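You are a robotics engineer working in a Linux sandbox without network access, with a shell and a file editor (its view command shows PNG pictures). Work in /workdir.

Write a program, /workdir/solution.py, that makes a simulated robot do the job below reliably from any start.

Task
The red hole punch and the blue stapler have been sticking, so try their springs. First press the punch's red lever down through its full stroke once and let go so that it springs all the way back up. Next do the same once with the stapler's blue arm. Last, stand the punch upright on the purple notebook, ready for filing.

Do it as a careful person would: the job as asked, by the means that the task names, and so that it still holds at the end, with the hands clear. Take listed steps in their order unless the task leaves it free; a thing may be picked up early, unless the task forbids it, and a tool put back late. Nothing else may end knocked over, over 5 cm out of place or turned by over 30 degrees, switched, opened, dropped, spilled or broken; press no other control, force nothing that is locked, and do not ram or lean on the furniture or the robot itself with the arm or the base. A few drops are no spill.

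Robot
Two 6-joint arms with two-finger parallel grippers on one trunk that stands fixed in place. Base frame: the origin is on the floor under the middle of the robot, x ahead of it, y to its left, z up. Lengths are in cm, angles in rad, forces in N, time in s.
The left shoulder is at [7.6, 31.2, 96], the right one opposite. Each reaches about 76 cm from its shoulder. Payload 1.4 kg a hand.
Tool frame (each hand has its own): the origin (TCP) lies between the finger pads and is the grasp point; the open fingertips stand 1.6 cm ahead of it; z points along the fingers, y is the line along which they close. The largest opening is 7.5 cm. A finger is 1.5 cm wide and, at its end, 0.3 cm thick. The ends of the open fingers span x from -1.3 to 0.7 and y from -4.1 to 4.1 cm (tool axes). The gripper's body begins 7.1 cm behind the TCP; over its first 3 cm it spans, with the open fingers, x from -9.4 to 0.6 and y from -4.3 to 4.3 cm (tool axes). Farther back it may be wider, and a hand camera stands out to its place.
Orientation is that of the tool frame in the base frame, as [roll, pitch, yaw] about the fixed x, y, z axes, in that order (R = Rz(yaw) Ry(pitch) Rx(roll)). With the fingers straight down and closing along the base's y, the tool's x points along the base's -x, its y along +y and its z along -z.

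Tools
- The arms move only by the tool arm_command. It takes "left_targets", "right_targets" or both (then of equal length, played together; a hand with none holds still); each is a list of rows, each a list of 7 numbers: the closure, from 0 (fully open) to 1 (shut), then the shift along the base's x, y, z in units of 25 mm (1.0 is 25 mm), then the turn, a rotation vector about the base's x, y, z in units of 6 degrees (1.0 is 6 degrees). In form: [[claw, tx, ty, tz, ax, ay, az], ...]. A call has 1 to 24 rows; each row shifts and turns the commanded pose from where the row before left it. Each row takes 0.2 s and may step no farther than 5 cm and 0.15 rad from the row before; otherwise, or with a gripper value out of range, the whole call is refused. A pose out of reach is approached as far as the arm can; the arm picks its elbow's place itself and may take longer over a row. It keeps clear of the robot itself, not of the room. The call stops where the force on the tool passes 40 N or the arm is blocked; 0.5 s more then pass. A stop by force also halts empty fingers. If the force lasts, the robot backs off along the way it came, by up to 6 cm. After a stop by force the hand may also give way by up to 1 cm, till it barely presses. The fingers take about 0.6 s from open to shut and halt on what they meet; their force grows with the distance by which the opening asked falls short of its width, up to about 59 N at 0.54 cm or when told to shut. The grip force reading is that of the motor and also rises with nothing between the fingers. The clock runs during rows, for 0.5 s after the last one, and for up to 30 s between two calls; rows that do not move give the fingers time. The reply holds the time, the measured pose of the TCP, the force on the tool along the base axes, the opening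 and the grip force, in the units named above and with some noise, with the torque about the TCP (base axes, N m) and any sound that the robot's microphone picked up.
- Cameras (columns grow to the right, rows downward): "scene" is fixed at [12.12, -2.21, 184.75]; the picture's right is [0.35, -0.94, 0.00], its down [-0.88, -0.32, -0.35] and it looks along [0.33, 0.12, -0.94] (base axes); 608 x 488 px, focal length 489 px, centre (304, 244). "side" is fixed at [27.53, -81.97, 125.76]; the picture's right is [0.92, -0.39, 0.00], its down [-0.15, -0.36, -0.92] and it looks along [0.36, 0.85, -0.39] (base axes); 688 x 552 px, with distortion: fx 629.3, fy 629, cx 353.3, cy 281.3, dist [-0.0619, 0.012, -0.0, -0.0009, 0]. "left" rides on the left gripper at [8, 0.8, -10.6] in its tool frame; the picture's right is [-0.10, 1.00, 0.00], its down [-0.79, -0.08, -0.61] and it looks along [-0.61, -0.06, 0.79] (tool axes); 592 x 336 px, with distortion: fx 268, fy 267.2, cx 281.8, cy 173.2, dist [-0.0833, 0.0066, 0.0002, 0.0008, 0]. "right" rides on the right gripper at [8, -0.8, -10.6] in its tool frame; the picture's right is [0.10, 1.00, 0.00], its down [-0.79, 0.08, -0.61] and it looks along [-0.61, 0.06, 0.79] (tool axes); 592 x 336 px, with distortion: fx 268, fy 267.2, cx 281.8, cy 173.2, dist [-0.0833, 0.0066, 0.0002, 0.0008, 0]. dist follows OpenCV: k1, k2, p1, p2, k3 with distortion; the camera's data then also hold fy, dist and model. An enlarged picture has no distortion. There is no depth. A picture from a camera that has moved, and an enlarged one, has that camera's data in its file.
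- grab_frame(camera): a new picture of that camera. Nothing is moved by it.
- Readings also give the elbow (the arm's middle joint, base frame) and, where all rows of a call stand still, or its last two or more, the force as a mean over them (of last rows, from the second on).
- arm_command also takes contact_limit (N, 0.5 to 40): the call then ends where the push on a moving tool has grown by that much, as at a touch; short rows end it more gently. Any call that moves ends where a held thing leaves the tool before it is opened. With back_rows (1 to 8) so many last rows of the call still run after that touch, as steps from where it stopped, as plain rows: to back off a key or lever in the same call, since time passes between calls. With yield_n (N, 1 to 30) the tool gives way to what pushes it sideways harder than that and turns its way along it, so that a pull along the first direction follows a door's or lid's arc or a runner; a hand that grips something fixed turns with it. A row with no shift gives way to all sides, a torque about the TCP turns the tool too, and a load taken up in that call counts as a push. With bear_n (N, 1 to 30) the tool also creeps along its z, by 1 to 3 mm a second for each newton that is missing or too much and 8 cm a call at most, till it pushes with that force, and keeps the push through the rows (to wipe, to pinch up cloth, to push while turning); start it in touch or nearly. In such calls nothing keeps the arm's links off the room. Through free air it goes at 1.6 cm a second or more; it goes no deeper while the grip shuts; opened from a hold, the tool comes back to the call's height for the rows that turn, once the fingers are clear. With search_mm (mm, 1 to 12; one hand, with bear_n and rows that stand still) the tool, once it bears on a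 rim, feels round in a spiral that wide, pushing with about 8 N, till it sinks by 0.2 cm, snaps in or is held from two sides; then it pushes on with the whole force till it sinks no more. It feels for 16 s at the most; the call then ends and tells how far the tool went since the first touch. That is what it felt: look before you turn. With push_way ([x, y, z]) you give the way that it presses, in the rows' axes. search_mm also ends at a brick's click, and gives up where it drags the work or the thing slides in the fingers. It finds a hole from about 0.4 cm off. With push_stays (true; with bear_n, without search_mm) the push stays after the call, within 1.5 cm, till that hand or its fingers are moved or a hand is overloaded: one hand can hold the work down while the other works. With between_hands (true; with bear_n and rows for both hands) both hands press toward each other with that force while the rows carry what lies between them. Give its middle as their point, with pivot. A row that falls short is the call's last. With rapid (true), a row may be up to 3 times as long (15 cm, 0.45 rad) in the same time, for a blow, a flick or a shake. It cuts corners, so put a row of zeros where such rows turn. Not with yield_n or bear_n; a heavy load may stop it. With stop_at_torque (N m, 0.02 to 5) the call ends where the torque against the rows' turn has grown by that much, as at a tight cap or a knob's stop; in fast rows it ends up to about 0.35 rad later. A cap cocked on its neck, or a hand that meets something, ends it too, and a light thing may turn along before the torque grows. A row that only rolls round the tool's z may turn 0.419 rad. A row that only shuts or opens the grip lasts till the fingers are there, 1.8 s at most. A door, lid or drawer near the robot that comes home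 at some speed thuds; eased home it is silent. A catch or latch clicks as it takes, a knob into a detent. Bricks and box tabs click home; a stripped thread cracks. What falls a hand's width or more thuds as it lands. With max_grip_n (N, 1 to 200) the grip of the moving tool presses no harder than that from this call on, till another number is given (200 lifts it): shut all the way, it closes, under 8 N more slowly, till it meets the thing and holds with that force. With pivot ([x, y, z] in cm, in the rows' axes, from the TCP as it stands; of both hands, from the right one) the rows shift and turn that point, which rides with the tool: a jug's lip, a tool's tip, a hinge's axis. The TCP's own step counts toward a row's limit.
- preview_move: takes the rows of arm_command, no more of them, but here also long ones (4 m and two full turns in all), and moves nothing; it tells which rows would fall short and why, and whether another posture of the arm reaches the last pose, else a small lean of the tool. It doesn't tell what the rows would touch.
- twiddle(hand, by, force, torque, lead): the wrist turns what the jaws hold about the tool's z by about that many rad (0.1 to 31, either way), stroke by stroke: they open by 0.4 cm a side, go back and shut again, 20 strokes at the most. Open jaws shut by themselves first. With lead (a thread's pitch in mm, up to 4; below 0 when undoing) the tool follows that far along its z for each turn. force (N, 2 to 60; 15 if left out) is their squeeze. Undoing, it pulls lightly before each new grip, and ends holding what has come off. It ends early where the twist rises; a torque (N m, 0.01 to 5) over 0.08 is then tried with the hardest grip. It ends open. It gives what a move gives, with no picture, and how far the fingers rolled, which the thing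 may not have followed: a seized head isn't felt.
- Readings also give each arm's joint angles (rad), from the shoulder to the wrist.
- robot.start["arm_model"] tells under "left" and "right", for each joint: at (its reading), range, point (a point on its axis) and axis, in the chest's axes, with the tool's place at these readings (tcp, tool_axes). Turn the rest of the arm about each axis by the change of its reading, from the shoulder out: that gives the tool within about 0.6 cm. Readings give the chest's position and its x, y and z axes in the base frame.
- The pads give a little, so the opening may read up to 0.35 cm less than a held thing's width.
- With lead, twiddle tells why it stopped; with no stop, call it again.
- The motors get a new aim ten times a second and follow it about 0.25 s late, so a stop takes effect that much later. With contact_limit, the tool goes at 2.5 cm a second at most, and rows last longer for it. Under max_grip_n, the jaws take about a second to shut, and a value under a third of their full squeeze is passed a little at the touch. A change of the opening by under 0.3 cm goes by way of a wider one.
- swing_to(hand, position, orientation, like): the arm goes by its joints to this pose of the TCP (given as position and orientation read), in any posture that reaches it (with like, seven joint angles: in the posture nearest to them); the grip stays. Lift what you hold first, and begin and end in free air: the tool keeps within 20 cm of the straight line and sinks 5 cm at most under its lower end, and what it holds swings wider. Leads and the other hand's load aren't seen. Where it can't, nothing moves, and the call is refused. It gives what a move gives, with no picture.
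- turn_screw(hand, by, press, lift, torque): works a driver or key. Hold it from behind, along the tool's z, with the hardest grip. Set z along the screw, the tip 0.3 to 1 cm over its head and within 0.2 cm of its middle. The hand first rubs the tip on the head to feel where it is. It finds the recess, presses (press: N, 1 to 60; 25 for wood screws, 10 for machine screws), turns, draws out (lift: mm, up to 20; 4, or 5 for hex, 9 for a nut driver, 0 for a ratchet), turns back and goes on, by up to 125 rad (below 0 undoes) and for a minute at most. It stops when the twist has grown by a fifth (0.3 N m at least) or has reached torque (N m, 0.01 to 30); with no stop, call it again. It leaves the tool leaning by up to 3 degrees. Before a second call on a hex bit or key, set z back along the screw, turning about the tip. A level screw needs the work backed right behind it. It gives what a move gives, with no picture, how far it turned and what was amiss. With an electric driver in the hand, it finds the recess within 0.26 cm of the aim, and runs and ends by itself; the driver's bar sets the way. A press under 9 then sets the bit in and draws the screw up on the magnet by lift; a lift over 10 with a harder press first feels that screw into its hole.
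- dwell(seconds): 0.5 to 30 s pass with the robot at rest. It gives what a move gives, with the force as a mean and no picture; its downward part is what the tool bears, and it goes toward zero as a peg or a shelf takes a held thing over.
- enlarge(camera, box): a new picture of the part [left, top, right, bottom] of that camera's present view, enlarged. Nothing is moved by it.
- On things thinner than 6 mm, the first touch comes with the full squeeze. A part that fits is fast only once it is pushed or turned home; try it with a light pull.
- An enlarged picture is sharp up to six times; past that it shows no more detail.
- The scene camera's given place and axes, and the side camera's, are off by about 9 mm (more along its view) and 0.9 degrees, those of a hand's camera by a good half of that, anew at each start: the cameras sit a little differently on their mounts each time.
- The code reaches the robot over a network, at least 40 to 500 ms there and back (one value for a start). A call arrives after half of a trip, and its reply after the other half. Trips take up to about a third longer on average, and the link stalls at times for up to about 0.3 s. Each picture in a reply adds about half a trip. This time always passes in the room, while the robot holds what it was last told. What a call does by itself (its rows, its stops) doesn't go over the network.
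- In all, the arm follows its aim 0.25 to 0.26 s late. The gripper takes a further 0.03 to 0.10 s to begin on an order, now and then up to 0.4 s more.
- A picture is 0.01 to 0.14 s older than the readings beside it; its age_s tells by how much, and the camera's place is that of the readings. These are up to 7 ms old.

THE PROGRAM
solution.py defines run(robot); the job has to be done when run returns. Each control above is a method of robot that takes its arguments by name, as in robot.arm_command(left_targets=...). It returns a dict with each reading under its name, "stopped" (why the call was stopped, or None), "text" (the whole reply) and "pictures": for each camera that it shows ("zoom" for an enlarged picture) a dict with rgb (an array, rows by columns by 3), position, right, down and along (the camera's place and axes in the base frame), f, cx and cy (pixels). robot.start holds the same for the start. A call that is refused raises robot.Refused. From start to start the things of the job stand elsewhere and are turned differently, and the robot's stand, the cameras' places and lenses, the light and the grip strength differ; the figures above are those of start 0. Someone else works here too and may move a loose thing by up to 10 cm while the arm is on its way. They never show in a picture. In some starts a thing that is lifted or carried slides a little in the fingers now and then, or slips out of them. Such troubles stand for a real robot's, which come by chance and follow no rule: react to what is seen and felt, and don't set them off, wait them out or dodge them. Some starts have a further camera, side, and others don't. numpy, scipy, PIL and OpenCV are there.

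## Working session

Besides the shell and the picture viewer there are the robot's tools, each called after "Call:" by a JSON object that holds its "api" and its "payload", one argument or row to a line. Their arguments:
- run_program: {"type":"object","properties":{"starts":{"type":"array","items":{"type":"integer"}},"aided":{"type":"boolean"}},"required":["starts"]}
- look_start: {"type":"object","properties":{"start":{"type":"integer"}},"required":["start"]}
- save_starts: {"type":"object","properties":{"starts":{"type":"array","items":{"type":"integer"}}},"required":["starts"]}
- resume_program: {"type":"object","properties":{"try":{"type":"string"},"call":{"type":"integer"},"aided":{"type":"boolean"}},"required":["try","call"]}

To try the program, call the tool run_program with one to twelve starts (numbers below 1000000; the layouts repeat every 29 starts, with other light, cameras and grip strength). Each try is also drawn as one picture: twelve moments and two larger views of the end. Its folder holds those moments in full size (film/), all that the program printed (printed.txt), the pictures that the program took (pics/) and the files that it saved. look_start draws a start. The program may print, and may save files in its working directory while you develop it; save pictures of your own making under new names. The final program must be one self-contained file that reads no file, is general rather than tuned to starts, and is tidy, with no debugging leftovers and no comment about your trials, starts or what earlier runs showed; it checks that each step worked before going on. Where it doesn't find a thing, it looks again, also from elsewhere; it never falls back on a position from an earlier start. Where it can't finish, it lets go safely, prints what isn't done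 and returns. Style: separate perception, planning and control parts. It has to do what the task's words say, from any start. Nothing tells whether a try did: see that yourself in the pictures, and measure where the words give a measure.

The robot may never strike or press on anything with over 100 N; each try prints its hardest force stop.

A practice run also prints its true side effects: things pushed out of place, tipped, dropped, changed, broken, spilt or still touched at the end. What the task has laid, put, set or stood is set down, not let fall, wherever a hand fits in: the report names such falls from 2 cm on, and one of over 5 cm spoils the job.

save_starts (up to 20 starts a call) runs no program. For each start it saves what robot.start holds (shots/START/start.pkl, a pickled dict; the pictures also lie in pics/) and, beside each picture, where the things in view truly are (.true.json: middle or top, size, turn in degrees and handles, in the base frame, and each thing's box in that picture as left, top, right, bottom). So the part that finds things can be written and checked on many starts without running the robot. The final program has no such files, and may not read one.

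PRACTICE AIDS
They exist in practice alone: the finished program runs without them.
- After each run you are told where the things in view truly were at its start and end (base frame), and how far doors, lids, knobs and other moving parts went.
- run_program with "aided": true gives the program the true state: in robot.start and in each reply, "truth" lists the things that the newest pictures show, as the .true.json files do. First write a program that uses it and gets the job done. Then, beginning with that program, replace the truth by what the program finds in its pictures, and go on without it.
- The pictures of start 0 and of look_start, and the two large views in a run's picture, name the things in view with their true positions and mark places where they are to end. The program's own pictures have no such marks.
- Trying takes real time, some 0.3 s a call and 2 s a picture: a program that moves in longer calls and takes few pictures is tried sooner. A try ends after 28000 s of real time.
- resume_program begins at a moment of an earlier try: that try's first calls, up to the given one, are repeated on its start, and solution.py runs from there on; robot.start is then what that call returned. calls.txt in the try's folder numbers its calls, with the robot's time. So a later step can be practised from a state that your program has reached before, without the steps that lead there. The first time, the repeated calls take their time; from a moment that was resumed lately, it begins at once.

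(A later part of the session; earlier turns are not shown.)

```bash
cd /workdir && wc -l src/*.py && cat src/a_head.py && cat src/e_task.py
```

```text
  192 src/a_head.py
  363 src/b_perception.py
  469 src/c_planning.py
  244 src/d_control.py
  315 src/e_task.py
 1583 total
"""Press the hole punch and the stapler once each, then stand the punch on the notebook.

Lengths are in cm, angles in rad, forces in N. A pose is a 4 x 4 matrix in the base frame.
A thing's own frame has its origin under its middle and z up; where it has a lever,
y points from the pressed end to the hinge.
"""
from collections import namedtuple
from contextlib import suppress
from copy import copy
from dataclasses import dataclass, field, replace
from functools import cached_property, lru_cache, partial
from itertools import accumulate, product
from operator import attrgetter, itemgetter

import cv2
import numpy as np
from scipy import ndimage
from scipy.optimize import least_squares
from scipy.spatial import ConvexHull
from scipy.spatial.transform import Rotation

X, Y, Z = np.eye(3)
DEG = np.pi / 180


class Setback(Exception):
    """A step did not go as planned; it may be tried anew after a fresh look."""


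class GiveUp(Exception):
    """The job cannot be finished."""


# ============================================================================ geometry

def unit(vector):
    return np.asarray(vector, float) / np.linalg.norm(vector)


def turn(axis, angle):
    """Rotation matrix about a unit axis; a stack of them for an array of angles."""
    return turn_by(np.multiply.outer(angle, axis))


def turn_by(vector):
    return Rotation.from_rotvec(vector).as_matrix()


def pose(rotation=np.eye(3), position=(0, 0, 0)):
    matrix = np.eye(4)
    matrix[:3, :3], matrix[:3, 3] = rotation, position
    return matrix


def shifted(matrix, shift):
    return pose(position=shift) @ matrix


def turn_about(rotation, point):
    return pose(rotation, point - rotation @ point)


def yaw_of(matrix):
    return np.arctan2(matrix[1, 0], matrix[0, 0])


def apply(matrix, points):
    """Points moved by a pose, or by each pose of a stack."""
    moved = np.asarray(points, float) @ np.swapaxes(matrix[..., :3, :3], -1, -2)
    return moved + (matrix[..., None, :3, 3] if matrix.ndim > 2 else matrix[:3, 3])


def gap(start, end):
    """Shift and rotation vector that lead from one pose to another."""
    return end[:3, 3] - start[:3, 3], Rotation.from_matrix(end[:3, :3] @ start[:3, :3].T).as_rotvec()


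def wrap(angle):
    return (angle + np.pi) % (2 * np.pi) - np.pi


def grid(xs, ys, zs):
    return np.array(list(product(xs, ys, zs)), float)


# ============================================================================ shapes

@dataclass(frozen=True, eq=False)
class Shape:
    """A thing as convex pieces: coloured and fixed, coloured and hinged, black, and mirroring."""
    name: str
    hue: float
    size: tuple
    body: list
    lever: list = field(default_factory=list)
    black: list = field(default_factory=list)
    chrome: list = field(default_factory=list)
    pivot: np.ndarray = None
    stroke: float = 0.0
    buttons: np.ndarray = None
    press_force: float = 0.0

    def swing(self, angle):
        """Motion of the lever when it is pressed by this angle."""
        return turn_about(turn(X, angle), self.pivot) if self.lever else np.eye(4)

    def coloured(self, angle):
        swing = self.swing(angle)
        return self.body + [apply(swing, piece) for piece in self.lever]


def slab(half_x, ys, zs, radius, bevel):
    """A box with rounded upright corners and a bevelled top."""
    levels = ((zs[0], radius), (zs[1] - bevel, radius), (zs[1], radius - bevel))
    return np.array([[sx * (half_x - radius + r * np.cos(a)), y + sy * (r * np.sin(a) - radius), z]
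                     for sx in (-1, 1) for sy, y in zip((-1, 1), ys)
                     for a in np.linspace(0, np.pi / 2, 4) for z, r in levels])


def section(y, half_width, bottom, top, crown):
    """Cross-section of a lever with a flat underside and an arched top."""
    return np.array([[u * half_width, y, top - crown * u * u] for u in (-1, -0.6, 0, 0.6, 1)]
                    + [[-half_width, y, bottom], [half_width, y, bottom]])


PUNCH_SECTIONS = [section(*row, 0.22) for row in (
    (2.85, 5.33, 3.70, 4.25), (1.15, 5.33, 4.80, 5.40), (-0.70, 5.33, 5.65, 6.28),
    (-2.40, 5.33, 6.20, 6.85), (-4.00, 5.33, 6.52, 7.18), (-4.80, 4.90, 6.65, 7.25))]
STAPLER_SECTIONS = [section(*row) for row in (
    (-6.85, 0.70, 4.45, 5.35, 0.4), (-6.35, 1.52, 4.40, 5.68, 0.7), (-4.50, 1.72, 4.30, 5.80, 0.7),
    (-1.00, 1.78, 4.10, 5.68, 0.7), (3.00, 1.76, 3.80, 5.00, 0.7), (6.70, 1.65, 3.25, 4.02, 0.6),
    (7.20, 1.00, 3.15, 3.50, 0.3))]

PUNCH = Shape("hole punch", hue=2, size=(11.5, 10.5, 7.3),
              body=[slab(5.12, (0, 4.35), (1.7, 3.8), 0.35, 0.3)],
              lever=[np.vstack(PUNCH_SECTIONS[k:k + 3]) for k in range(4)],
              black=[slab(5.7, (-5.2, 5.2), (0, 1.7), 0.9, 0.2)],
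              chrome=[grid((-5.1, 5.1), (-3.85, -3.3), (1.7, 1.9))],
              pivot=np.array([0, 2.85, 3.4]), stroke=16 * DEG,
              buttons=grid((0, -2.5, 2.5), [-3.2], [7.0]), press_force=17)
STAPLER = Shape("stapler", hue=221, size=(3.8, 15.0, 5.9), body=[],
                lever=[np.vstack(STAPLER_SECTIONS)],
                black=[slab(1.9, (-7.5, 7.5), (0, 0.55), 1.2, 0.2), slab(1.5, (3.8, 7.0), (0, 3.2), 0.3, 0.1)],
                pivot=np.array([0, 5.9, 2.4]), stroke=9 * DEG,
                buttons=grid([0], [-4.0], [5.8]), press_force=11)
NOTEBOOK = Shape("notebook", hue=266, size=(15.0, 21.0, 1.3),
                 body=[grid((-7.4, 7.4), (-10.5, 10.5), (1.1, 1.3))])
THINGS = (PUNCH, STAPLER, NOTEBOOK)
PUNCH_PINS = grid((-4.5, 4.5), (-0.7, 0), (1.7, 5.0))
PUNCH_BOX = grid(np.linspace(-5.6, 5.6, 5), np.linspace(-5.1, 5.1, 5), (0, 7))
PUNCH_MIDDLE = np.array([0, 0, 3.5])

FULL_OPENING = 7.5
FINGERTIP = np.array([0, 0, 1.6])
FINGER_PROFILE = np.array([(-7.1, -9.0, 2.9), (-5.7, -9.0, 2.9), (-4.4, -6.6, 2.3),
                           (-2.4, -3.9, 1.3), (0.0, -1.8, 0.6), (1.6, -0.7, 0.3)])
RAIL = grid(np.linspace(-9.4, 0.6, 5), np.linspace(-4.3, 4.3, 3), (-10.1, -7.1))


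def finger_points(opening, side, steps=8):
    """Points on one finger in the tool frame; the profile gives z, far x and thickness."""
    points = []
    for z in np.linspace(-7.1, 1.6, steps):
        far, thickness = (np.interp(z, FINGER_PROFILE[:, 0], FINGER_PROFILE[:, k]) for k in (1, 2))
        points.append(grid(np.linspace(far, 0.7, steps // 2),
                           side * (opening / 2 + np.array([0, thickness])), [z]))
    return np.vstack(points)


@dataclass(frozen=True, eq=False)
class Thing:
    """A shape where it was seen. Skew is how a hand was found turned from its reading."""
    shape: Shape
    position: np.ndarray
    yaw: float
    angle: float = 0.0
    skew: np.ndarray = field(default_factory=lambda: np.zeros(3))
    match: float = 0.0
    cost: float = np.inf

    @property
    def pose(self):
        return pose(turn(Z, self.yaw), self.position)

    def footprint(self, margin=0.0, steps=2):
        xs, ys = (np.linspace(-1, 1, steps) * (side / 2 + margin) for side in self.shape.size[:2])
        return apply(self.pose, grid(xs, ys, [0]))

    def covers(self, points, margin=0.0):
        """Which of these points lie over the thing's footprint."""
        local = np.abs(apply(np.linalg.inv(self.pose), points)[..., :2])
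        return (local <= np.array(self.shape.size[:2]) / 2 + margin).all(-1)


# ============================================================================ the job

ATTEMPTS = 6
LOAD_DROOP = 0.7


def required(plan, failure):
    """The plan; a setback if there is none."""
    if plan is None:
        raise Setback(failure)
    return plan


class Job:
    """The steps of the job, each with its looks before and its checks after."""

    def __init__(self, robot):
        self.rig = Rig(robot)
        self.arms = {side: Arm(self.rig, side) for side in SIDES}
        self.fixed_cameras = [name for name in ("scene", "side") if name in robot.start["pictures"]]
        self.grasps = lever_grasps()
        self.offsets = []
        self.facings = {STAPLER: -np.pi / 2}  # its ends look alike from above: first try the nearer one
        self.scene = None
        self.setbacks = 0
        self.dice = np.random.default_rng(0)

    # ---------------------------------------------------------------- looking

    def park(self, back=0.0):
        for arm in self.arms.values():
            arm.park(back)

    def viewpoints(self):
        """Views of the top, as (fixed camera or None, view), from one place after another."""
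        for back in (0.0, 8.0):
            self.park(back)
            for camera in self.fixed_cameras:
                yield camera, View(self.rig.picture(camera))
        for arm in self.arms.values():
            arm.swing(pose(pointing(0, 65 * DEG), (36, 0.6 * arm.kinematics.points[0, 1], TOP_HEIGHT + 22)))
            view = arm.look()
            arm.park()
            yield None, view

    def survey(self, focus):
        """Find the three things afresh, the one in focus from an enlarged picture."""
        found, overview = {}, None
        for camera, view in self.viewpoints():
            overview = view if camera == "scene" else overview
            for shape in (shape for shape in THINGS if shape not in found):
                clear = view.without(found[PUNCH]) if shape is NOTEBOOK and PUNCH in found else view
                rough = spot(clear, shape)
                if rough is None:
                    continue
                if camera and shape is focus:
                    clear = View(self.rig.enlarged(camera, view, rough.position + 3 * Z, 14))
                thing = locate(clear, rough, self.facings.get(shape))
                if thing.match > GOOD_MATCH and np.linalg.norm(thing.skew) < MOST_SKEW:
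                    found[shape] = thing
            if len(found) == len(THINGS):
                self.scene = Scene(overview, list(found.values()), camera_offset(self.offsets))
                return self.scene
        raise GiveUp("cannot find the " + " or the ".join(shape.name for shape in THINGS if shape not in found))

    @staticmethod
    def confirm(arm, found, expected, tolerance):
        """Accept what a hand's camera shows of a thing; a setback if it is not about where expected."""
        if found.match < FAIR_MATCH:
            raise Setback(f"the {found.shape.name} is not to be seen where it was")
        shift, turned = found.position - expected.position, wrap(found.yaw - expected.yaw)
        if np.linalg.norm(shift[:2]) > tolerance or abs(turned) > 15 * DEG:
            raise Setback(f"the {found.shape.name} does not stand as it did")
        arm.skew = found.skew
        return found

    def first_sight(self, arm, shape):
        """The first close look at a thing, which settles its facing and tells how far off the scene camera is."""
        thing = self.scene[shape]
        found = min(Outline(arm.look(), shape, thing.position).fit_each_way(thing, FIRST_DOUBT), key=by_cost)
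        if found.match > GOOD_MATCH:
            self.facings[shape] = found.yaw
            self.offsets.append((found.position - self.scene.things[shape].position) * (1, 1, 0))
        return self.confirm(arm, found, thing, MOST_OFFSET)

    def sight(self, arm, thing):
        """A further close look at a thing."""
        found = Outline(arm.look(), thing.shape, thing.position).fit(replace(thing, skew=arm.skew), CLOSE_DOUBT)
        return self.confirm(arm, found, thing, tolerance=2.0)

    @property
    def planner(self):
        """A planner for the present scene; the more setbacks a step has met, the more its choices vary."""
        kinematics = {side: arm.kinematics for side, arm in self.arms.items()}
        whim = partial(self.dice.uniform, 0, 1.5 * max(self.setbacks - 1, 0))
        return Planner(kinematics, self.grasps, self.scene, whim)

    # ---------------------------------------------------------------- pressing

    def lever_share(self, arm, thing):
        """How much of its stroke the lever is seen to be down."""
        outline, stroke = Outline(arm.look(), thing.shape, thing.position), thing.shape.stroke
        fits = [outline.fit(replace(thing, angle=angle, skew=arm.skew), CLOSE_DOUBT._replace(lever=stroke / 3))
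                for angle in (0, stroke)]
        return min(fits, key=by_cost).angle / stroke

    def stroke(self, arm, thing, bottom):
        """Push the lever to its stop. A push that may have got there is never given a second time."""
        shape, arrived = thing.shape, False
        try:
            for least, most in ((4, shape.press_force), (shape.press_force, shape.press_force + 6)):
                for _ in arm.bear_down(least, most):
                    off = arm.tip - bottom
                    if off[2] < -1.3 or np.linalg.norm(off[:2]) > 2.2:
                        raise Setback(f"the fingers came off the {shape.name}")
                    arrived |= off[2] < 0.4 and arm.force[2] > 0.6 * shape.press_force
                if self.lever_share(arm, thing) > 0.75:
                    return
            raise Setback(f"the {shape.name} did not give way")
        except Setback:
            if not arrived:
                raise

    def press(self, shape):
        """Press a lever through its stroke once, and let go."""
        thing = self.survey(shape)[shape]
        press = self.planner.press(shape)
        if shape is PUNCH and (press is None or self.setbacks == ATTEMPTS // 2):
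            self.carry(required(self.planner.transfer(nearer=True)[1], "cannot get at the punch"))
            raise Setback("the punch had to be brought nearer")
        arm = self.arms[required(press, f"cannot reach the {shape.name}").side]
        arm.swing(lookout(thing, press.rotation))
        thing = self.first_sight(arm, shape)
        arm.set_opening(0)
        ready = press.hand(press.top(thing) + 3.5 * Z)
        arm.move(ready, within=1.2)
        thing = self.sight(arm, thing)
        try:
            arm.touch(press.top(thing))
            if np.linalg.norm((press.top(self.sight(arm, thing)) - arm.tip)[:2]) > 1.3:
                raise Setback(f"the fingers are not on the right spot of the {shape.name}")
            self.stroke(arm, thing, press.bottom(thing))
        finally:
            with suppress(Setback):
                arm.steer([arm.corrected(shifted(ready, 1.5 * Z))], pace=2.0)
        with suppress(Setback):
            arm.move(lookout(thing, press.rotation), within=2.0)
            arm.set_opening(FULL_OPENING)
        if all(self.lever_share(arm, thing) > 0.5 for _ in range(3)):
            raise GiveUp(f"the {shape.name} does not spring back")

    # ---------------------------------------------------------------- moving the punch

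    def approach(self, arm, grasp):
        """Bring the open fingers to just before the lever's edge, by sight."""
        arm.swing(self.scene[PUNCH].pose @ grasp.hover)
        punch = self.first_sight(arm, PUNCH)
        arm.set_opening(grasp.opening)
        for distance, within in ((STANDOFF, 0.8), (3.8, 0.4)):
            arm.move(punch.pose @ grasp.backed(distance), within)
            punch = self.sight(arm, punch)
        return punch

    @staticmethod
    def check_hold(arm):
        if not arm.holds:
            raise Setback("the punch is not in the fingers")

    def pick_up(self, arm, grasp, place):
        """Pinch the lever and raise the punch off the top. A light pinch lets a wedged lever turn flat first."""
        entry, raised = place @ grasp.entry, place @ grasp.raised
        arm.move(entry, pace=1.2)
        arm.set_opening(0, *((1, WEDGE_SQUEEZE) if grasp.wedged else (3, FULL_SQUEEZE)))
        if arm.opening > HELD_WIDTHS[0]:
            arm.steer([shifted(arm.command, gap(entry, raised)[0] + LOAD_SAG * Z)], pace=1.0 if grasp.wedged else 1.5)
            arm.set_opening(0)
        self.check_hold(arm)

    def travel(self, arm, way):
        """Take the punch along these hand poses without a pause, for it could sag onto something in one."""
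        for _ in range(3):
            nearest = np.argmin(np.linalg.norm((way - arm.pose)[:, :2, 3], axis=1))
            if nearest == len(way) - 1 or arm.follow(way[nearest:], pace=3.5):
                break
        self.check_hold(arm)
        if np.linalg.norm((way[-1] - arm.pose)[:2, 3]) > 5:
            raise Setback(f"the {arm.side} hand did not get where it was sent")

    @staticmethod
    def measure_hold(arm, view, grasp):
        """The held punch in the hand's view, and the grasp as it now is."""
        load = find_held(view, arm.pose @ np.linalg.inv(grasp.held))
        if load.match > GOOD_MATCH:
            seen = view.pose @ np.linalg.inv(view.skewed(load.skew)) @ load.pose
            grasp = replace(grasp, held=np.linalg.inv(seen) @ arm.pose)
        return load, grasp

    def set_down(self, arm, grasp, goal, droop):
        """From above the goal, see how the punch hangs and where the notebook is, and set the punch down.

        Droop is how far the hand is below its reading: to its camera, everything seems that much higher.
        """
        carry_height = arm.pose[2, 3]
        for _ in range(3):
            view, known = arm.look(), self.scene[NOTEBOOK]
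            load, held = self.measure_hold(arm, view, grasp)
            expected = replace(known, position=known.position + droop * Z, skew=arm.skew)
            book = find_near(view.without(load), expected) if known.covers(goal[:3, 3]) else None
            if book is None:
                break
            shift, droop = (book.position - known.position) * (1, 1, 0), book.position[2] - known.position[2]
            if np.linalg.norm(shift) < 3.0:
                arm.skew, goal = book.skew, shifted(goal, shift)
                break
            self.scene[NOTEBOOK] = replace(book, position=known.position + shift)
            goal = required(self.planner.best_place(arm.side, grasp)[1], "cannot reach the notebook")
            above = goal @ grasp.held
            arm.move(shifted(above, (carry_height - above[2, 3]) * Z), within=1.0, pace=2.0)
        arm.move(shifted(goal @ held.held, (5.0 + droop) * Z), within=1.0, pace=2.0)
        self.check_hold(arm)
        arm.lower()

    @staticmethod
    def lay_back(arm, grasp, place):
        """Lower the punch as it hangs; if it is tilted, give way as it rocks down onto its base at this place."""
        touchdown = grasp.touchdown(place) @ grasp.raised
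        with suppress(Setback):
            arm.move(shifted(touchdown, 3 * Z), within=1.0, pace=2.0)
        arm.lower()
        miss = gap(touchdown, arm.pose)[0]
        if grasp.wedged and np.linalg.norm(miss) < 6:
            arm.open_on_way(shifted(place @ grasp.entry, miss * (1, 1, 0)), grasp.opening)

    def carry(self, move):
        """Pinch the lever, lift the punch, take it along its way and set it down; after a setback, put it back."""
        arm, grasp = self.arms[move.side], move.grasp
        place = self.approach(arm, grasp).pose
        offset = place[:3, 3] - self.scene[PUNCH].position
        way = shifted(move.way, max(offset[2], 0) * Z)
        way[0] = place @ np.linalg.inv(self.scene[PUNCH].pose) @ move.way[0]
        opening = grasp.opening
        try:
            self.pick_up(arm, grasp, place)
            arm.move(way[0], within=1.0, pace=2.0)
            self.travel(arm, way)
            if grasp.lays_askew(move.goal):
                self.lay_back(arm, grasp, shifted(move.goal, offset))
            else:
                self.set_down(arm, grasp, move.goal, droop=offset[2] + LOAD_DROOP)
                opening = RELEASE_OPENING
        except Setback:
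            if arm.holds:
                with suppress(Setback):
                    self.travel(arm, way[::-1])
                self.lay_back(arm, grasp, place)
            raise
        finally:
            arm.let_go(opening)
            self.facings.pop(PUNCH, None)

    def shove(self, move):
        """Slide the punch over the top with the shut fingers, and draw them back."""
        arm, punch = self.arms[move.side], self.scene[PUNCH]
        arm.swing(lookout(punch, (punch.pose @ move.touch)[:3, :3]))
        punch = self.first_sight(arm, PUNCH)
        arm.set_opening(0)
        arm.move(shifted(punch.pose @ move.backed(SHOVE_STANDOFF), 2 * Z), within=0.8)
        place = self.sight(arm, punch).pose
        try:
            arm.move(place @ move.backed(1.0), pace=1.5)
            arm.follow(place @ [move.touch, move.end], pace=1.0)
        finally:
            self.facings.pop(PUNCH, None)
            arm.follow([shifted(arm.pose, gap(place @ move.touch, place @ move.backed(STANDOFF))[0])], pace=1.5)

    def shelved(self):
        """Whether the punch stands on the notebook."""
        scene = self.survey(PUNCH)
        return scene[NOTEBOOK].covers(scene[PUNCH].footprint(-0.6), margin=1.0).all()

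    def shelve(self):
        """Bring the punch onto the notebook, in as many moves as its place and facing call for."""
        for _ in range(ATTEMPTS):
            if self.shelved():
                return
            move = required(self.planner.next_move(), "cannot get at the punch")
            (self.shove if isinstance(move, Shove) else self.carry)(move)
        raise Setback("the punch is not on the notebook yet")

    def persist(self, step, *arguments):
        """Do a step, trying anew after each setback."""
        for self.setbacks in range(ATTEMPTS):
            try:
                return step(*arguments)
            except Setback as setback:
                if self.setbacks == ATTEMPTS - 1:
                    raise GiveUp(str(setback)) from None
                print(f"Trying again: {setback}")


def run(robot):
    job = Job(robot)
    steps = [("press the punch's lever", job.press, PUNCH), ("press the stapler's arm", job.press, STAPLER),
             ("stand the punch on the notebook", job.shelve)]
    for index, (_, *step) in enumerate(steps):
        try:
            job.persist(*step)
        except GiveUp as reason:
            with suppress(Setback):
                job.park()
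            print(f"Not done ({reason}): " + "; ".join(name for name, *_ in steps[index:]))
            return
    print("Done.")
```

```bash
cd /workdir && cat src/c_planning.py
```

```text
# ============================================================================ planning

SIDES = ("left", "right")
PINCH_OPENING, RELEASE_OPENING = 4.2, 4.6
GRASP_DEPTHS = (2.2, 1.75, 1.3)
LEVER_SLOPE, LEVER_THICKNESS = 13 * DEG, 0.9
STANDOFF = 6.5
SHOVE_HEIGHT, SHOVE_STANDOFF = 1.0, 3.0
HOVER = 9.0
ROUTE_LEGS, BRISK_TURN = 20, 2.0
LOAD_SAG, ROCKING_RADIUS, FRICTION_RADIUS = 4.0, 3.5, 7.5
SECOND_MOVE_COST, SHOVE_COST, TIGHT_FIT_COST = 5.0, 12.0, 15.0
IN_FULL_VIEW = np.array([-4.0, 0, 14.5])
JOINT_STIFFNESS = np.array([8000, 8000, 8000, 1000, 1000, 1000])  # N cm per rad
WRIST_LEAN, MOST_LAG, SHOULDER_LIFT = 14 * DEG, 14 * DEG, 12 * DEG
PUNCH_FACES = [ConvexHull(piece).equations for piece in PUNCH.coloured(0) + PUNCH.black + [PUNCH_PINS]]


def affordable(options):
    """Of these options, each led by its cost, the possible ones, the cheapest first."""
    return sorted((option for option in options if option[0] < np.inf), key=itemgetter(0))


def angle_about(axis, start, end):
    return np.arctan2(np.cross(start, end) @ axis, (start * end).sum(-1) - (start @ axis) * (end @ axis))


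def pointing(azimuth, slope, roll=0.0):
    """Orientation of a hand that points this way and down by slope; unrolled, it closes level."""
    return turn(Z, azimuth) @ turn(Y, np.pi / 2 + slope) @ turn(Z, roll)


class Kinematics:
    """Closed-form inverse kinematics of one arm, from the robot's own model of it."""

    JOINTS = [0, 1, 3, 4, 5, 6]

    def __init__(self, start, side):
        model = start["arm_model"][side]
        chest = pose(np.transpose(start["chest axes"]), start["chest position"])
        self.angles, self.limits, points, axes = (np.array(model[key], float)[self.JOINTS]
                                                  for key in ("at", "range", "point", "axis"))
        self.points = apply(chest, points)
        self.axes = [chest[:3, :3] @ unit(axis) for axis in axes]
        self.tool = chest @ pose(Rotation.from_matrix(np.transpose(model["tool_axes"])).as_matrix(), model["tcp"])
        self.wrist = self.points[5] + self.axes[5] * ((self.points[4] - self.points[5]) @ self.axes[5])

    def solve(self, tools):
        """Joint angles for a stack of poses, and the room left in cm (0.1 rad of a joint counts as 1)."""
        points, axes, across = self.points, self.axes, self.axes[1]
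        motion = tools @ np.linalg.inv(self.tool)
        wrist = apply(motion, [self.wrist])[:, 0] - points[0]
        swivel = angle_about(axes[0], self.wrist - points[0], wrist)
        rest = turn(axes[0], -swivel) @ motion[:, :3, :3]
        aim = rest @ axes[5]
        yaw = np.arcsin(np.clip(aim @ across, -1, 1)) - np.arcsin(axes[5] @ across)
        yaw *= np.sign(np.cross(axes[4], axes[5]) @ across)
        pitch = angle_about(across, turn(axes[4], yaw) @ axes[5], aim)
        roll = angle_about(axes[5], axes[4], turn(axes[4], -yaw) @ turn(across, -pitch) @ rest @ axes[4])
        target = (turn(axes[0], -swivel) @ wrist[..., None])[..., 0] + points[0] - points[1]
        target -= turn(across, pitch) @ (self.wrist - points[3])
        upper, fore = points[2] - points[1], points[3] - points[2]
        a, b, span = np.linalg.norm(upper), np.linalg.norm(fore), np.linalg.norm(target, axis=1)
        bent = angle_about(across, upper, fore)
        elbow = np.sign(bent) * np.arccos(np.clip((span ** 2 - a * a - b * b) / (2 * a * b), -1, 1)) - bent
        shoulder = angle_about(across, upper + turn(across, elbow) @ fore, target)
        changes = np.column_stack([swivel, shoulder, elbow, pitch - shoulder - elbow, yaw, roll])
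        middle, half = self.limits.mean(1), np.ptp(self.limits, axis=1) / 2
        off_middle = wrap(self.angles + changes - middle)
        return middle + off_middle, np.minimum(10 * (half - np.abs(off_middle)).min(1), a + b - span)

    def links(self, angles):
        """How each link is moved from the model's pose at these joint angles."""
        turns = [turn_about(turn(axis, change), point)
                 for axis, change, point in zip(self.axes, angles - self.angles, self.points)]
        return list(accumulate(turns, np.matmul))

    def pushing(self, tool, force):
        """The command under which the soft joints push the fingertips down this hard at this pose.

        The push is upright, unless that would strain the wrist; then it leans as far as it must.
        """
        angles = self.solve(tool[None])[0][0]
        links, tip = self.links(angles), apply(tool, FINGERTIP)
        arms = np.array([tip - apply(link, point) for link, point in zip(links, self.points)])
        axes = np.array([link[:3, :3] @ axis for link, axis in zip(links, self.axes)])
        for lean in np.linspace(0, max(np.arccos(-unit(arms[3])[2]) - WRIST_LEAN, 0), 12):
            push = force * (np.tan(lean) * unit(arms[3] * (1, 1, 0)) - Z)
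            lags = np.cross(axes, arms) @ push / JOINT_STIFFNESS
            if np.linalg.norm(lags @ axes) < MOST_LAG:
                break
        return self.links(angles + lags)[-1] @ self.tool

    def lifted(self, tool):
        """Where the hand gets from this pose when the shoulder alone lifts the arm a little."""
        angles = self.solve(tool[None])[0][0]
        angles[1] -= SHOULDER_LIFT
        return self.links(np.clip(angles, *(self.limits + (0.1, -0.1)).T))[-1] @ self.tool

    def bearing(self, point):
        """Azimuth of a point, seen from the arm's foot."""
        return np.arctan2(*(point - self.points[0])[1::-1])

    def facing(self, tool):
        """Azimuth of a hand's fingers, counted without a jump anywhere in the arm's range."""
        bearing = self.bearing(tool[:3, 3])
        return bearing + wrap(np.arctan2(tool[1, 2], tool[0, 2]) - bearing)


def lookout(thing, rotation):
    """The pose, in this orientation, from which a hand's camera has the whole thing in view."""
    return pose(rotation, thing.position + 3.5 * Z - rotation @ IN_FULL_VIEW)


@dataclass(frozen=True, eq=False)
class Press:
    """A push on a lever with the shut fingers: the arm, its hand's orientation, and the place in the thing's frame."""
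    side: str
    rotation: np.ndarray
    button: np.ndarray

    def hand(self, tip):
        """The hand's pose with its fingertips at this point."""
        return pose(self.rotation, tip - self.rotation @ FINGERTIP)

    def top(self, thing):
        """Where to meet the lever: a little short for a slanting hand, which creeps ahead as it pushes."""
        short = np.interp(np.arcsin(-self.rotation[2, 2]) / DEG, (50, 65), (0.6, 0))
        return apply(thing.pose, self.button) - short * unit(self.rotation[:, 2] * (1, 1, 0))

    def bottom(self, thing):
        return apply(thing.pose @ thing.shape.swing(thing.shape.stroke), self.button)


@lru_cache
def hand_points(opening):
    """Points all over the hand and its camera, in the tool frame."""
    motor = [[3.3 * np.cos(a) - 4.4, 3.3 * np.sin(a), z] for a in np.arange(8) * np.pi / 4 for z in range(-27, -11, 3)]
    camera = grid((3.5, 6.5, 9, 11.5), (-2.3, 2.3), (-14, -9.5))
    return np.vstack([finger_points(opening, -1), finger_points(opening, 1), RAIL, motor, camera])


@dataclass(frozen=True, eq=False)
class Grasp:
    """A pinch of the edge of the punch's lever, in the punch's frame.

    It is held with the lever flat between the pads. The hand's entry may be steeper than that, to
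    clear things nearby or to stay within reach; the punch then tilts to suit it as it is lifted.
    """
    entry: np.ndarray
    held: np.ndarray
    opening: float
    depth: float = 0.0
    cost: float = 0.0

    @cached_property
    def steepness(self):
        return np.linalg.norm(gap(self.entry, self.held)[1])

    @property
    def wedged(self):
        """Whether the entry is so steep that the lever first lies askew between the pads."""
        return self.steepness > 30 * DEG

    @property
    def release(self):
        """The grasp as the hand leaves it, with the punch upright."""
        return Grasp(self.held, self.held, RELEASE_OPENING)

    def backed(self, distance):
        return shifted(self.entry, -distance * (self.entry if self.wedged else self.held)[:3, 2])

    @property
    def hover(self):
        """Where the hand comes in from, and first looks at the punch."""
        return shifted(self.backed(STANDOFF + 3), 3 * Z) if self.wedged else shifted(self.backed(STANDOFF), HOVER * Z)

    @property
    def raised(self):
        """Where the hand has the punch just off the top."""
        return shifted(self.tilt() @ self.held, Z)

    def lays_askew(self, goal):
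        """Whether the punch is put down at this pose as it was taken up: on the top, a level hand has no room."""
        return self.wedged and goal[2, 3] < TOP_HEIGHT + NOTEBOOK.size[2] / 2

    def touchdown(self, goal):
        """Where to bring the tilted punch so that it ends at this pose, for it rocks back toward the hand."""
        return goal @ pose(position=ROCKING_RADIUS * np.cross(gap(self.held, self.entry)[1], Z))

    def tilt(self, share=1.0):
        """How the held punch stands on its lowest corner while the hand keeps this share of its entry's steepness."""
        tilted = turn_about(turn_by(share * gap(self.held, self.entry)[1]), PUNCH_MIDDLE)
        return shifted(tilted, -apply(tilted, PUNCH_BOX)[:, 2].min() * Z)


def lever_grasp(heading, steepness, roll, depth):
    """The grasp from this far round from the lever's front, this much steeper than it, and this deep over its edge.

    From behind the lever's side, the hand is steepened about that edge, so that a pad meets it squarely.
    """
    normal = turn(X, -LEVER_SLOPE) @ Z
    square = np.clip(heading, -np.pi / 2, np.pi / 2)
    along, inward = turn(normal, np.array([heading, square])) @ np.cross(normal, X)
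    x = np.sign(heading) * np.interp(abs(heading) / DEG, (0, 30, 45, 75), (0, 2.85, 4.2, 5.3))
    y = np.interp(abs(heading) / DEG, (0, 45, 75, 105, 135), (-4.8, -4.2, -3.45, -2.7, -2.2))
    rim = np.array([x, y, 6.78 - (y + 3.5) * np.tan(LEVER_SLOPE) - 0.003 * x * x])
    held = pose(np.column_stack([np.cross(normal, along), normal, along]) @ turn(Z, roll), rim + depth * along)
    steepen = turn(np.cross(normal, inward), steepness)
    entry = pose(steepen @ held[:3, :3], held[:3, 3] + 0.8 * np.sin(steepness) * Z)
    shallow = 2 * (max(GRASP_DEPTHS) - depth)
    cost = shallow + (heading / DEG / 60) ** 2 + (steepness / DEG / 12) ** 1.5
    grasp = Grasp(entry, held, PINCH_OPENING, depth, cost)
    if not grasp.wedged:
        return grasp
    reach = depth + FINGERTIP[2] - 0.5
    span = reach * np.cos(heading - square) + 0.7 * abs(np.sin(heading - square))
    width = span * np.tan(steepness) + LEVER_THICKNESS / np.cos(steepness)
    between = rim - LEVER_THICKNESS / 2 * normal + steepen @ (width / 2 * normal + (reach - FINGERTIP[2]) * along)
    return replace(grasp, entry=pose(entry[:3, :3], between), opening=min(width + 2.6, FULL_OPENING),
                   cost=shallow + 1.5 * abs(np.sin(2 * heading)) + (heading / DEG / 90) ** 4 + steepness / DEG / 10)


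def from_punch(points):
    """The least distance of these points, given in the punch's frame, from the punch."""
    return min((points @ planes[:, :3].T + planes[:, 3]).max(-1).min() for planes in PUNCH_FACES)


def lever_grasps():
    """Grasps all round the lever's edge that keep the open hand off the punch, coming and going."""
    def room(grasp):
        tools = np.array([grasp.backed(distance) for distance in (0, 1, 2, 4)])
        return from_punch(apply(tools, hand_points(grasp.opening)))

    grasps = [lever_grasp(*np.radians(angles), depth)
              for *angles, depth in product(range(-135, 136, 15), (0, 10, 20, 35, 45, 55), (0, 180), GRASP_DEPTHS)
              if abs(angles[0]) <= 60 or angles[1] > 30]
    return [grasp for grasp in grasps if room(grasp) > 0.55 and room(grasp.release) > 0.2]


@dataclass(frozen=True, eq=False)
class Transfer:
    """One move of the punch: the arm, the grasp, the hand's poses on the way, and the punch's at the end."""
    side: str
    grasp: Grasp
    way: np.ndarray
    goal: np.ndarray


@dataclass(frozen=True, eq=False)
class Shove:
    """A push on the side of the punch's base with the shut fingers, in the punch's frame."""
    side: str
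    touch: np.ndarray
    shift: np.ndarray

    def backed(self, distance):
        return shifted(self.touch, -distance * unit(self.touch[:3, 2] * (1, 1, 0)) + distance / 4 * Z)

    @property
    def end(self):
        return shifted(self.touch, self.shift)


def shoved(point, shift):
    """Where the punch slides to, in its own frame, when this point of it is pushed along; its middle swings behind."""
    aim, arm = angle_about(Z, shift, -point), np.linalg.norm(point[:2])
    growth = np.exp(np.linalg.norm(shift) * arm / (arm ** 2 + FRICTION_RADIUS ** 2))
    return shifted(turn_about(turn(Z, 2 * np.arctan(growth * np.tan(aim / 2)) - aim), point), shift)


class Planner:
    """Chooses arms and hand poses that are within reach and clear of the scene.

    Whim gives a cost to add to each choice, so that one that has failed need not be made again.
    """

    def __init__(self, kinematics, grasps, scene, whim):
        self.kinematics, self.grasps, self.scene, self.whim = kinematics, grasps, scene, whim

    def clearance(self, points, obstacles, top=True):
        """For each set of points, its least distance from the clutter, these things and the top."""
        gaps = [self.scene.from_clutter(points)]
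        if top:
            gaps.append(np.maximum(points[..., 2] - TOP_HEIGHT, -self.scene.from_edge(points)))
        for shape in obstacles:
            local = apply(np.linalg.inv(self.scene[shape].pose), points)
            gaps.append((np.abs(local) - np.multiply(shape.size, (0.5, 0.5, 1))).max(-1))
        return np.min(gaps, 0).min(-1)

    def strain(self, side, tools, hand, obstacles=(STAPLER, NOTEBOOK)):
        """A cost for each pose that grows as reach or clearance run short; endless where they fail."""
        room = self.kinematics[side].solve(tools)[1]
        cost, reached = np.full(len(tools), np.inf), room > 1.0
        clear = self.clearance(apply(tools[reached], hand), obstacles)
        shortfall = np.maximum(3.5 - room[reached], 0) ** 2 / 2 + np.maximum(3.0 - clear, 0) ** 2 / 2
        cost[reached] = np.select([clear > 0.8, clear > 0.3], [shortfall, shortfall + TIGHT_FIT_COST], np.inf)
        return cost

    def press_cost(self, press, thing):
        """Cost of looking at a lever, coming down on it and pushing it home in this way."""
        kinematics, hand = self.kinematics[press.side], hand_points(0)
        hand, others = hand[hand[:, 2] < -4], [shape for shape in THINGS if shape is not thing.shape]
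        high, low = press.hand(press.top(thing)), press.hand(press.bottom(thing))
        tools = np.array([lookout(thing, press.rotation), shifted(high, 4 * Z), high])
        cost = max(*self.strain(press.side, tools, hand, THINGS), *self.strain(press.side, low[None], hand, others))
        if cost == np.inf or kinematics.solve(kinematics.pushing(low, thing.shape.press_force + 5)[None])[1] < 0:
            return np.inf
        return cost

    def press(self, shape):
        """The best way to press a thing's lever, or None."""
        thing, best, least = self.scene[shape], None, np.inf
        ways = product(SIDES, shape.buttons, range(80, 30, -5), (0, -20, 20), (0, -45, 45, -90, 90))
        for side, button, slope, veer, roll in ways:
            cost = ((80 - slope) / 12) ** 2 + abs(veer) / 20 + abs(roll) / 30 + abs(button[0]) / 1.5 + self.whim()
            if cost < least:
                azimuth = self.kinematics[side].bearing(apply(thing.pose, button)) + veer * DEG
                press = Press(side, pointing(azimuth, slope * DEG, roll * DEG), button)
                cost += self.press_cost(press, thing)
                best, least = (press, cost) if cost < least else (best, least)
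        return best

    def grasp_costs(self, side, grasp, places):
        """Strain of coming to the lever, or leaving it, with the punch at each of these poses."""
        costs = np.zeros(len(places))
        for tools in (places @ grasp.entry, places @ grasp.backed(STANDOFF), places @ grasp.hover):
            left = np.isfinite(costs)
            if left.any():
                costs[left] = np.maximum(costs[left], self.strain(side, tools[left], hand_points(grasp.opening)))
        return costs

    @cached_property
    def notebook_places(self):
        """Poses of the punch wholly on the notebook, and their costs."""
        book = self.scene[NOTEBOOK]
        places, costs = [], []
        for x, y, yaw in product((-1, 0, 1), (-3, -1.5, 0, 1.5, 3), np.arange(36) * 10 * DEG):
            punch = Thing(PUNCH, apply(book.pose, (x, y, NOTEBOOK.size[2])), yaw)
            if book.covers(punch.footprint(-0.5)).all() and self.scene.from_edge(punch.position) > 4:
                places.append(punch.pose)
                crowding = max(4 - self.scene.from_clutter(punch.footprint(steps=5)).min(), 0)
                close_to_edge = sum(not book.covers(punch.footprint(margin)).all() for margin in (0, 0.5, 1.0))
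                costs.append((x * x + y * y / 3 + crowding ** 2 / 2 + close_to_edge) / 2)
        return np.reshape(places, (-1, 4, 4)), np.array(costs)

    def bare_places(self, nearer):
        """Poses of the punch on the bare top around it, or only those nearer to the robot, and their costs."""
        shifts = grid(np.arange(-18, -5 if nearer else 9, 2), np.arange(-16, 17, 2), [TOP_HEIGHT])
        spots = self.scene[PUNCH].position * (1, 1, 0) + shifts
        front = min(self.scene[shape].footprint()[:, 0].min() for shape in THINGS)
        spots = spots[(self.scene.from_edge(spots) > 6) & (spots[:, 0] > front + 1)]
        places = np.reshape([pose(turn(Z, yaw), spot) for spot in spots for yaw in np.arange(24) * 15 * DEG],
                            (-1, 4, 4))
        clear = self.clearance(apply(places, PUNCH_BOX), (STAPLER, NOTEBOOK), top=False)
        costs = (np.maximum(3.5 - clear, 0) ** 2 + np.maximum(8 - self.scene.from_edge(places[:, :3, 3]), 0) ** 2) / 3
        return places[clear > 1.5], costs[clear > 1.5]

    def route(self, side, grasp, goal):
        """Hand poses that take the raised punch up, and over to above the goal, or None.

        The way is clear of everything even if the arm sags, but no higher than it has to be.
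        """
        punch, kinematics = self.scene[PUNCH], self.kinematics[side]
        if kinematics.solve(punch.pose[None] @ grasp.raised)[1] < 0:
            return None
        askew = grasp.lays_askew(goal)
        shift = (grasp.touchdown(goal) if askew else goal)[:3, 3] - punch.position
        turned = kinematics.facing(goal @ grasp.held) - kinematics.facing(punch.pose @ grasp.held)
        shares = np.linspace(0, 1, ROUTE_LEGS + 1)
        spots = punch.position + np.outer(shares, shift * (1, 1, 0)) + max(shift[2], 0) * Z
        if shift[0] < 0:
            spots[:, 0] = punch.position[0] + shift[0] * np.minimum(2.5 * shares, 1)
        levelling = np.maximum(1 - 2 * shares, 0)
        tiltings = [np.ones_like(shares)] if askew else [0 * levelling, 0.6 * levelling]
        for tilts, rate in product(tiltings, (abs(turned), max(abs(turned), BRISK_TURN))):
            yaws = punch.yaw + np.clip(turned, -rate * shares, rate * shares)
            low = np.array([pose(turn(Z, yaw), spot) @ grasp.tilt(tilt) for yaw, spot, tilt in zip(yaws, spots, tilts)])
            for lift in np.arange(0.5, CLUTTER_HEIGHT + 3, 1.5):
                sagged = shifted(low, lift * Z)
                way = shifted(sagged, LOAD_SAG * Z) @ grasp.held
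                if (self.clearance(apply(sagged, PUNCH_BOX), (STAPLER, NOTEBOOK), top=False).min() > 1.4
                        and self.strain(side, way, hand_points(1)).max() < TIGHT_FIT_COST):
                    return way
        return None

    def first_with_route(self, options):
        """The cheapest of the options (cost, side, grasp, goal) that has a route: its cost and transfer."""
        for cost, side, grasp, goal in affordable(options)[:60]:
            way = self.route(side, grasp, goal)
            if way is not None:
                return cost, Transfer(side, grasp, way, goal)
        return np.inf, None

    def best_place(self, side, grasp):
        """Cost and pose of the best place on the notebook; on the long way there, a poor grasp counts once more."""
        places, costs = self.notebook_places
        costs = costs + grasp.cost + self.grasp_costs(side, grasp.release, places)
        return (costs.min(), places[costs.argmin()]) if np.isfinite(costs).any() else (np.inf, None)

    def onward_costs(self, places):
        """For each of these poses of the punch, the cost of getting it onto the notebook from there in one move."""
        costs = np.full(len(places), np.inf)
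        for side, grasp in product(SIDES, self.grasps):
            if grasp.depth == max(GRASP_DEPTHS) and (end := self.best_place(side, grasp)[0]) < np.inf:
                costs = np.minimum(costs, grasp.cost + end + self.grasp_costs(side, grasp, places))
        return costs

    def transfer(self, nearer=False):
        """Cost and plan of a lift onto the notebook, to a bare place from where that is easier, or just nearer."""
        start = self.scene[PUNCH].pose
        picks = affordable((grasp.cost + self.grasp_costs(side, grasp, start[None])[0] + self.whim(), side, grasp)
                           for side, grasp in product(SIDES, self.grasps))
        options = []
        for pick, side, grasp in [] if nearer else picks:
            cost, goal = self.best_place(side, grasp)
            options.append((pick + cost, side, grasp, goal))
        direct = self.first_with_route(options)
        if not picks or direct[0] < picks[0][0] + SECOND_MOVE_COST:
            return direct
        bare, bare_costs = self.bare_places(nearer)
        bare_costs += SECOND_MOVE_COST + self.effort(start, bare) + self.onward_costs(bare)
        bare, bare_costs = bare[bare_costs < np.inf], bare_costs[bare_costs < np.inf]
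        options = []
        for pick, side, grasp in picks[:20]:
            costs = pick + bare_costs + self.grasp_costs(side, grasp if grasp.wedged else grasp.release, bare)
            options += [(costs[k], side, grasp, bare[k]) for k in np.argsort(costs)[:6]]
        return min(direct, self.first_with_route(options), key=itemgetter(0))

    def shove_cost(self, shove, goal):
        """Strain of a shove that takes the punch to this pose; only the fingertips may meet it."""
        punch, hand = self.scene[PUNCH], hand_points(0)
        hand = hand[hand[:, 2] < 0]
        if min(from_punch(apply(tool, hand)) for tool in (shove.touch, np.linalg.solve(goal, shove.end))) < 0.3:
            return np.inf
        tools = punch.pose @ [shove.backed(SHOVE_STANDOFF), shove.touch, shove.end]
        return self.strain(shove.side, np.array([lookout(punch, tools[0, :3, :3]), *tools]), hand).max()

    def shove(self):
        """Cost and plan of a push that slides the punch to where it is easier to pick up."""
        start, pushes = self.scene[PUNCH].pose, []
        for inward, along, veer, length in product((X, Y, -X, -Y), (-4, 0, 4), (-25, 0, 25), (4, 7)):
            point = SHOVE_HEIGHT * Z - inward * PUNCH.size / 2 + along * np.cross(Z, inward)
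            pushes.append((point, length * turn(Z, veer * DEG) @ inward))
        goals = np.array([shoved(*push) for push in pushes])
        places = start @ goals
        free = (self.clearance(apply(places, PUNCH_BOX), (STAPLER, NOTEBOOK), top=False) > 1.5)
        free &= self.scene.from_edge(places[:, :3, 3]) > 6
        costs = np.where(free, SHOVE_COST + self.effort(start, places) + self.onward_costs(places), np.inf)
        options = []
        for cost, goal, (point, shift) in affordable(zip(costs, goals, pushes)):
            for side, veer, slope, roll in product(SIDES, (0, -35, 35), (30, 50), (0, -90, 90)):
                rotation = pointing(np.arctan2(shift[1], shift[0]) + veer * DEG, slope * DEG, roll * DEG)
                shove = Shove(side, pose(rotation, point - rotation @ FINGERTIP), shift)
                options.append((cost + abs(veer) / 35 + self.shove_cost(shove, goal) + self.whim(), shove))
        return min(affordable(options), key=itemgetter(0), default=(np.inf, None))

    def next_move(self):
        """A transfer of the punch, or a shove where all transfers are awkward; None if there is neither."""
        best = self.transfer()
        return (best if best[0] < SHOVE_COST else min(best, self.shove(), key=itemgetter(0)))[1]

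    @staticmethod
    def effort(start, goals):
        """A cost for shifting and turning the punch from one pose to each of the others."""
        turned = np.abs(angle_about(Z, start[:3, 0], goals[:, :3, 0]))
        return np.linalg.norm(goals[:, :3, 3] - start[:3, 3], axis=1) / 20 + turned / 2
```

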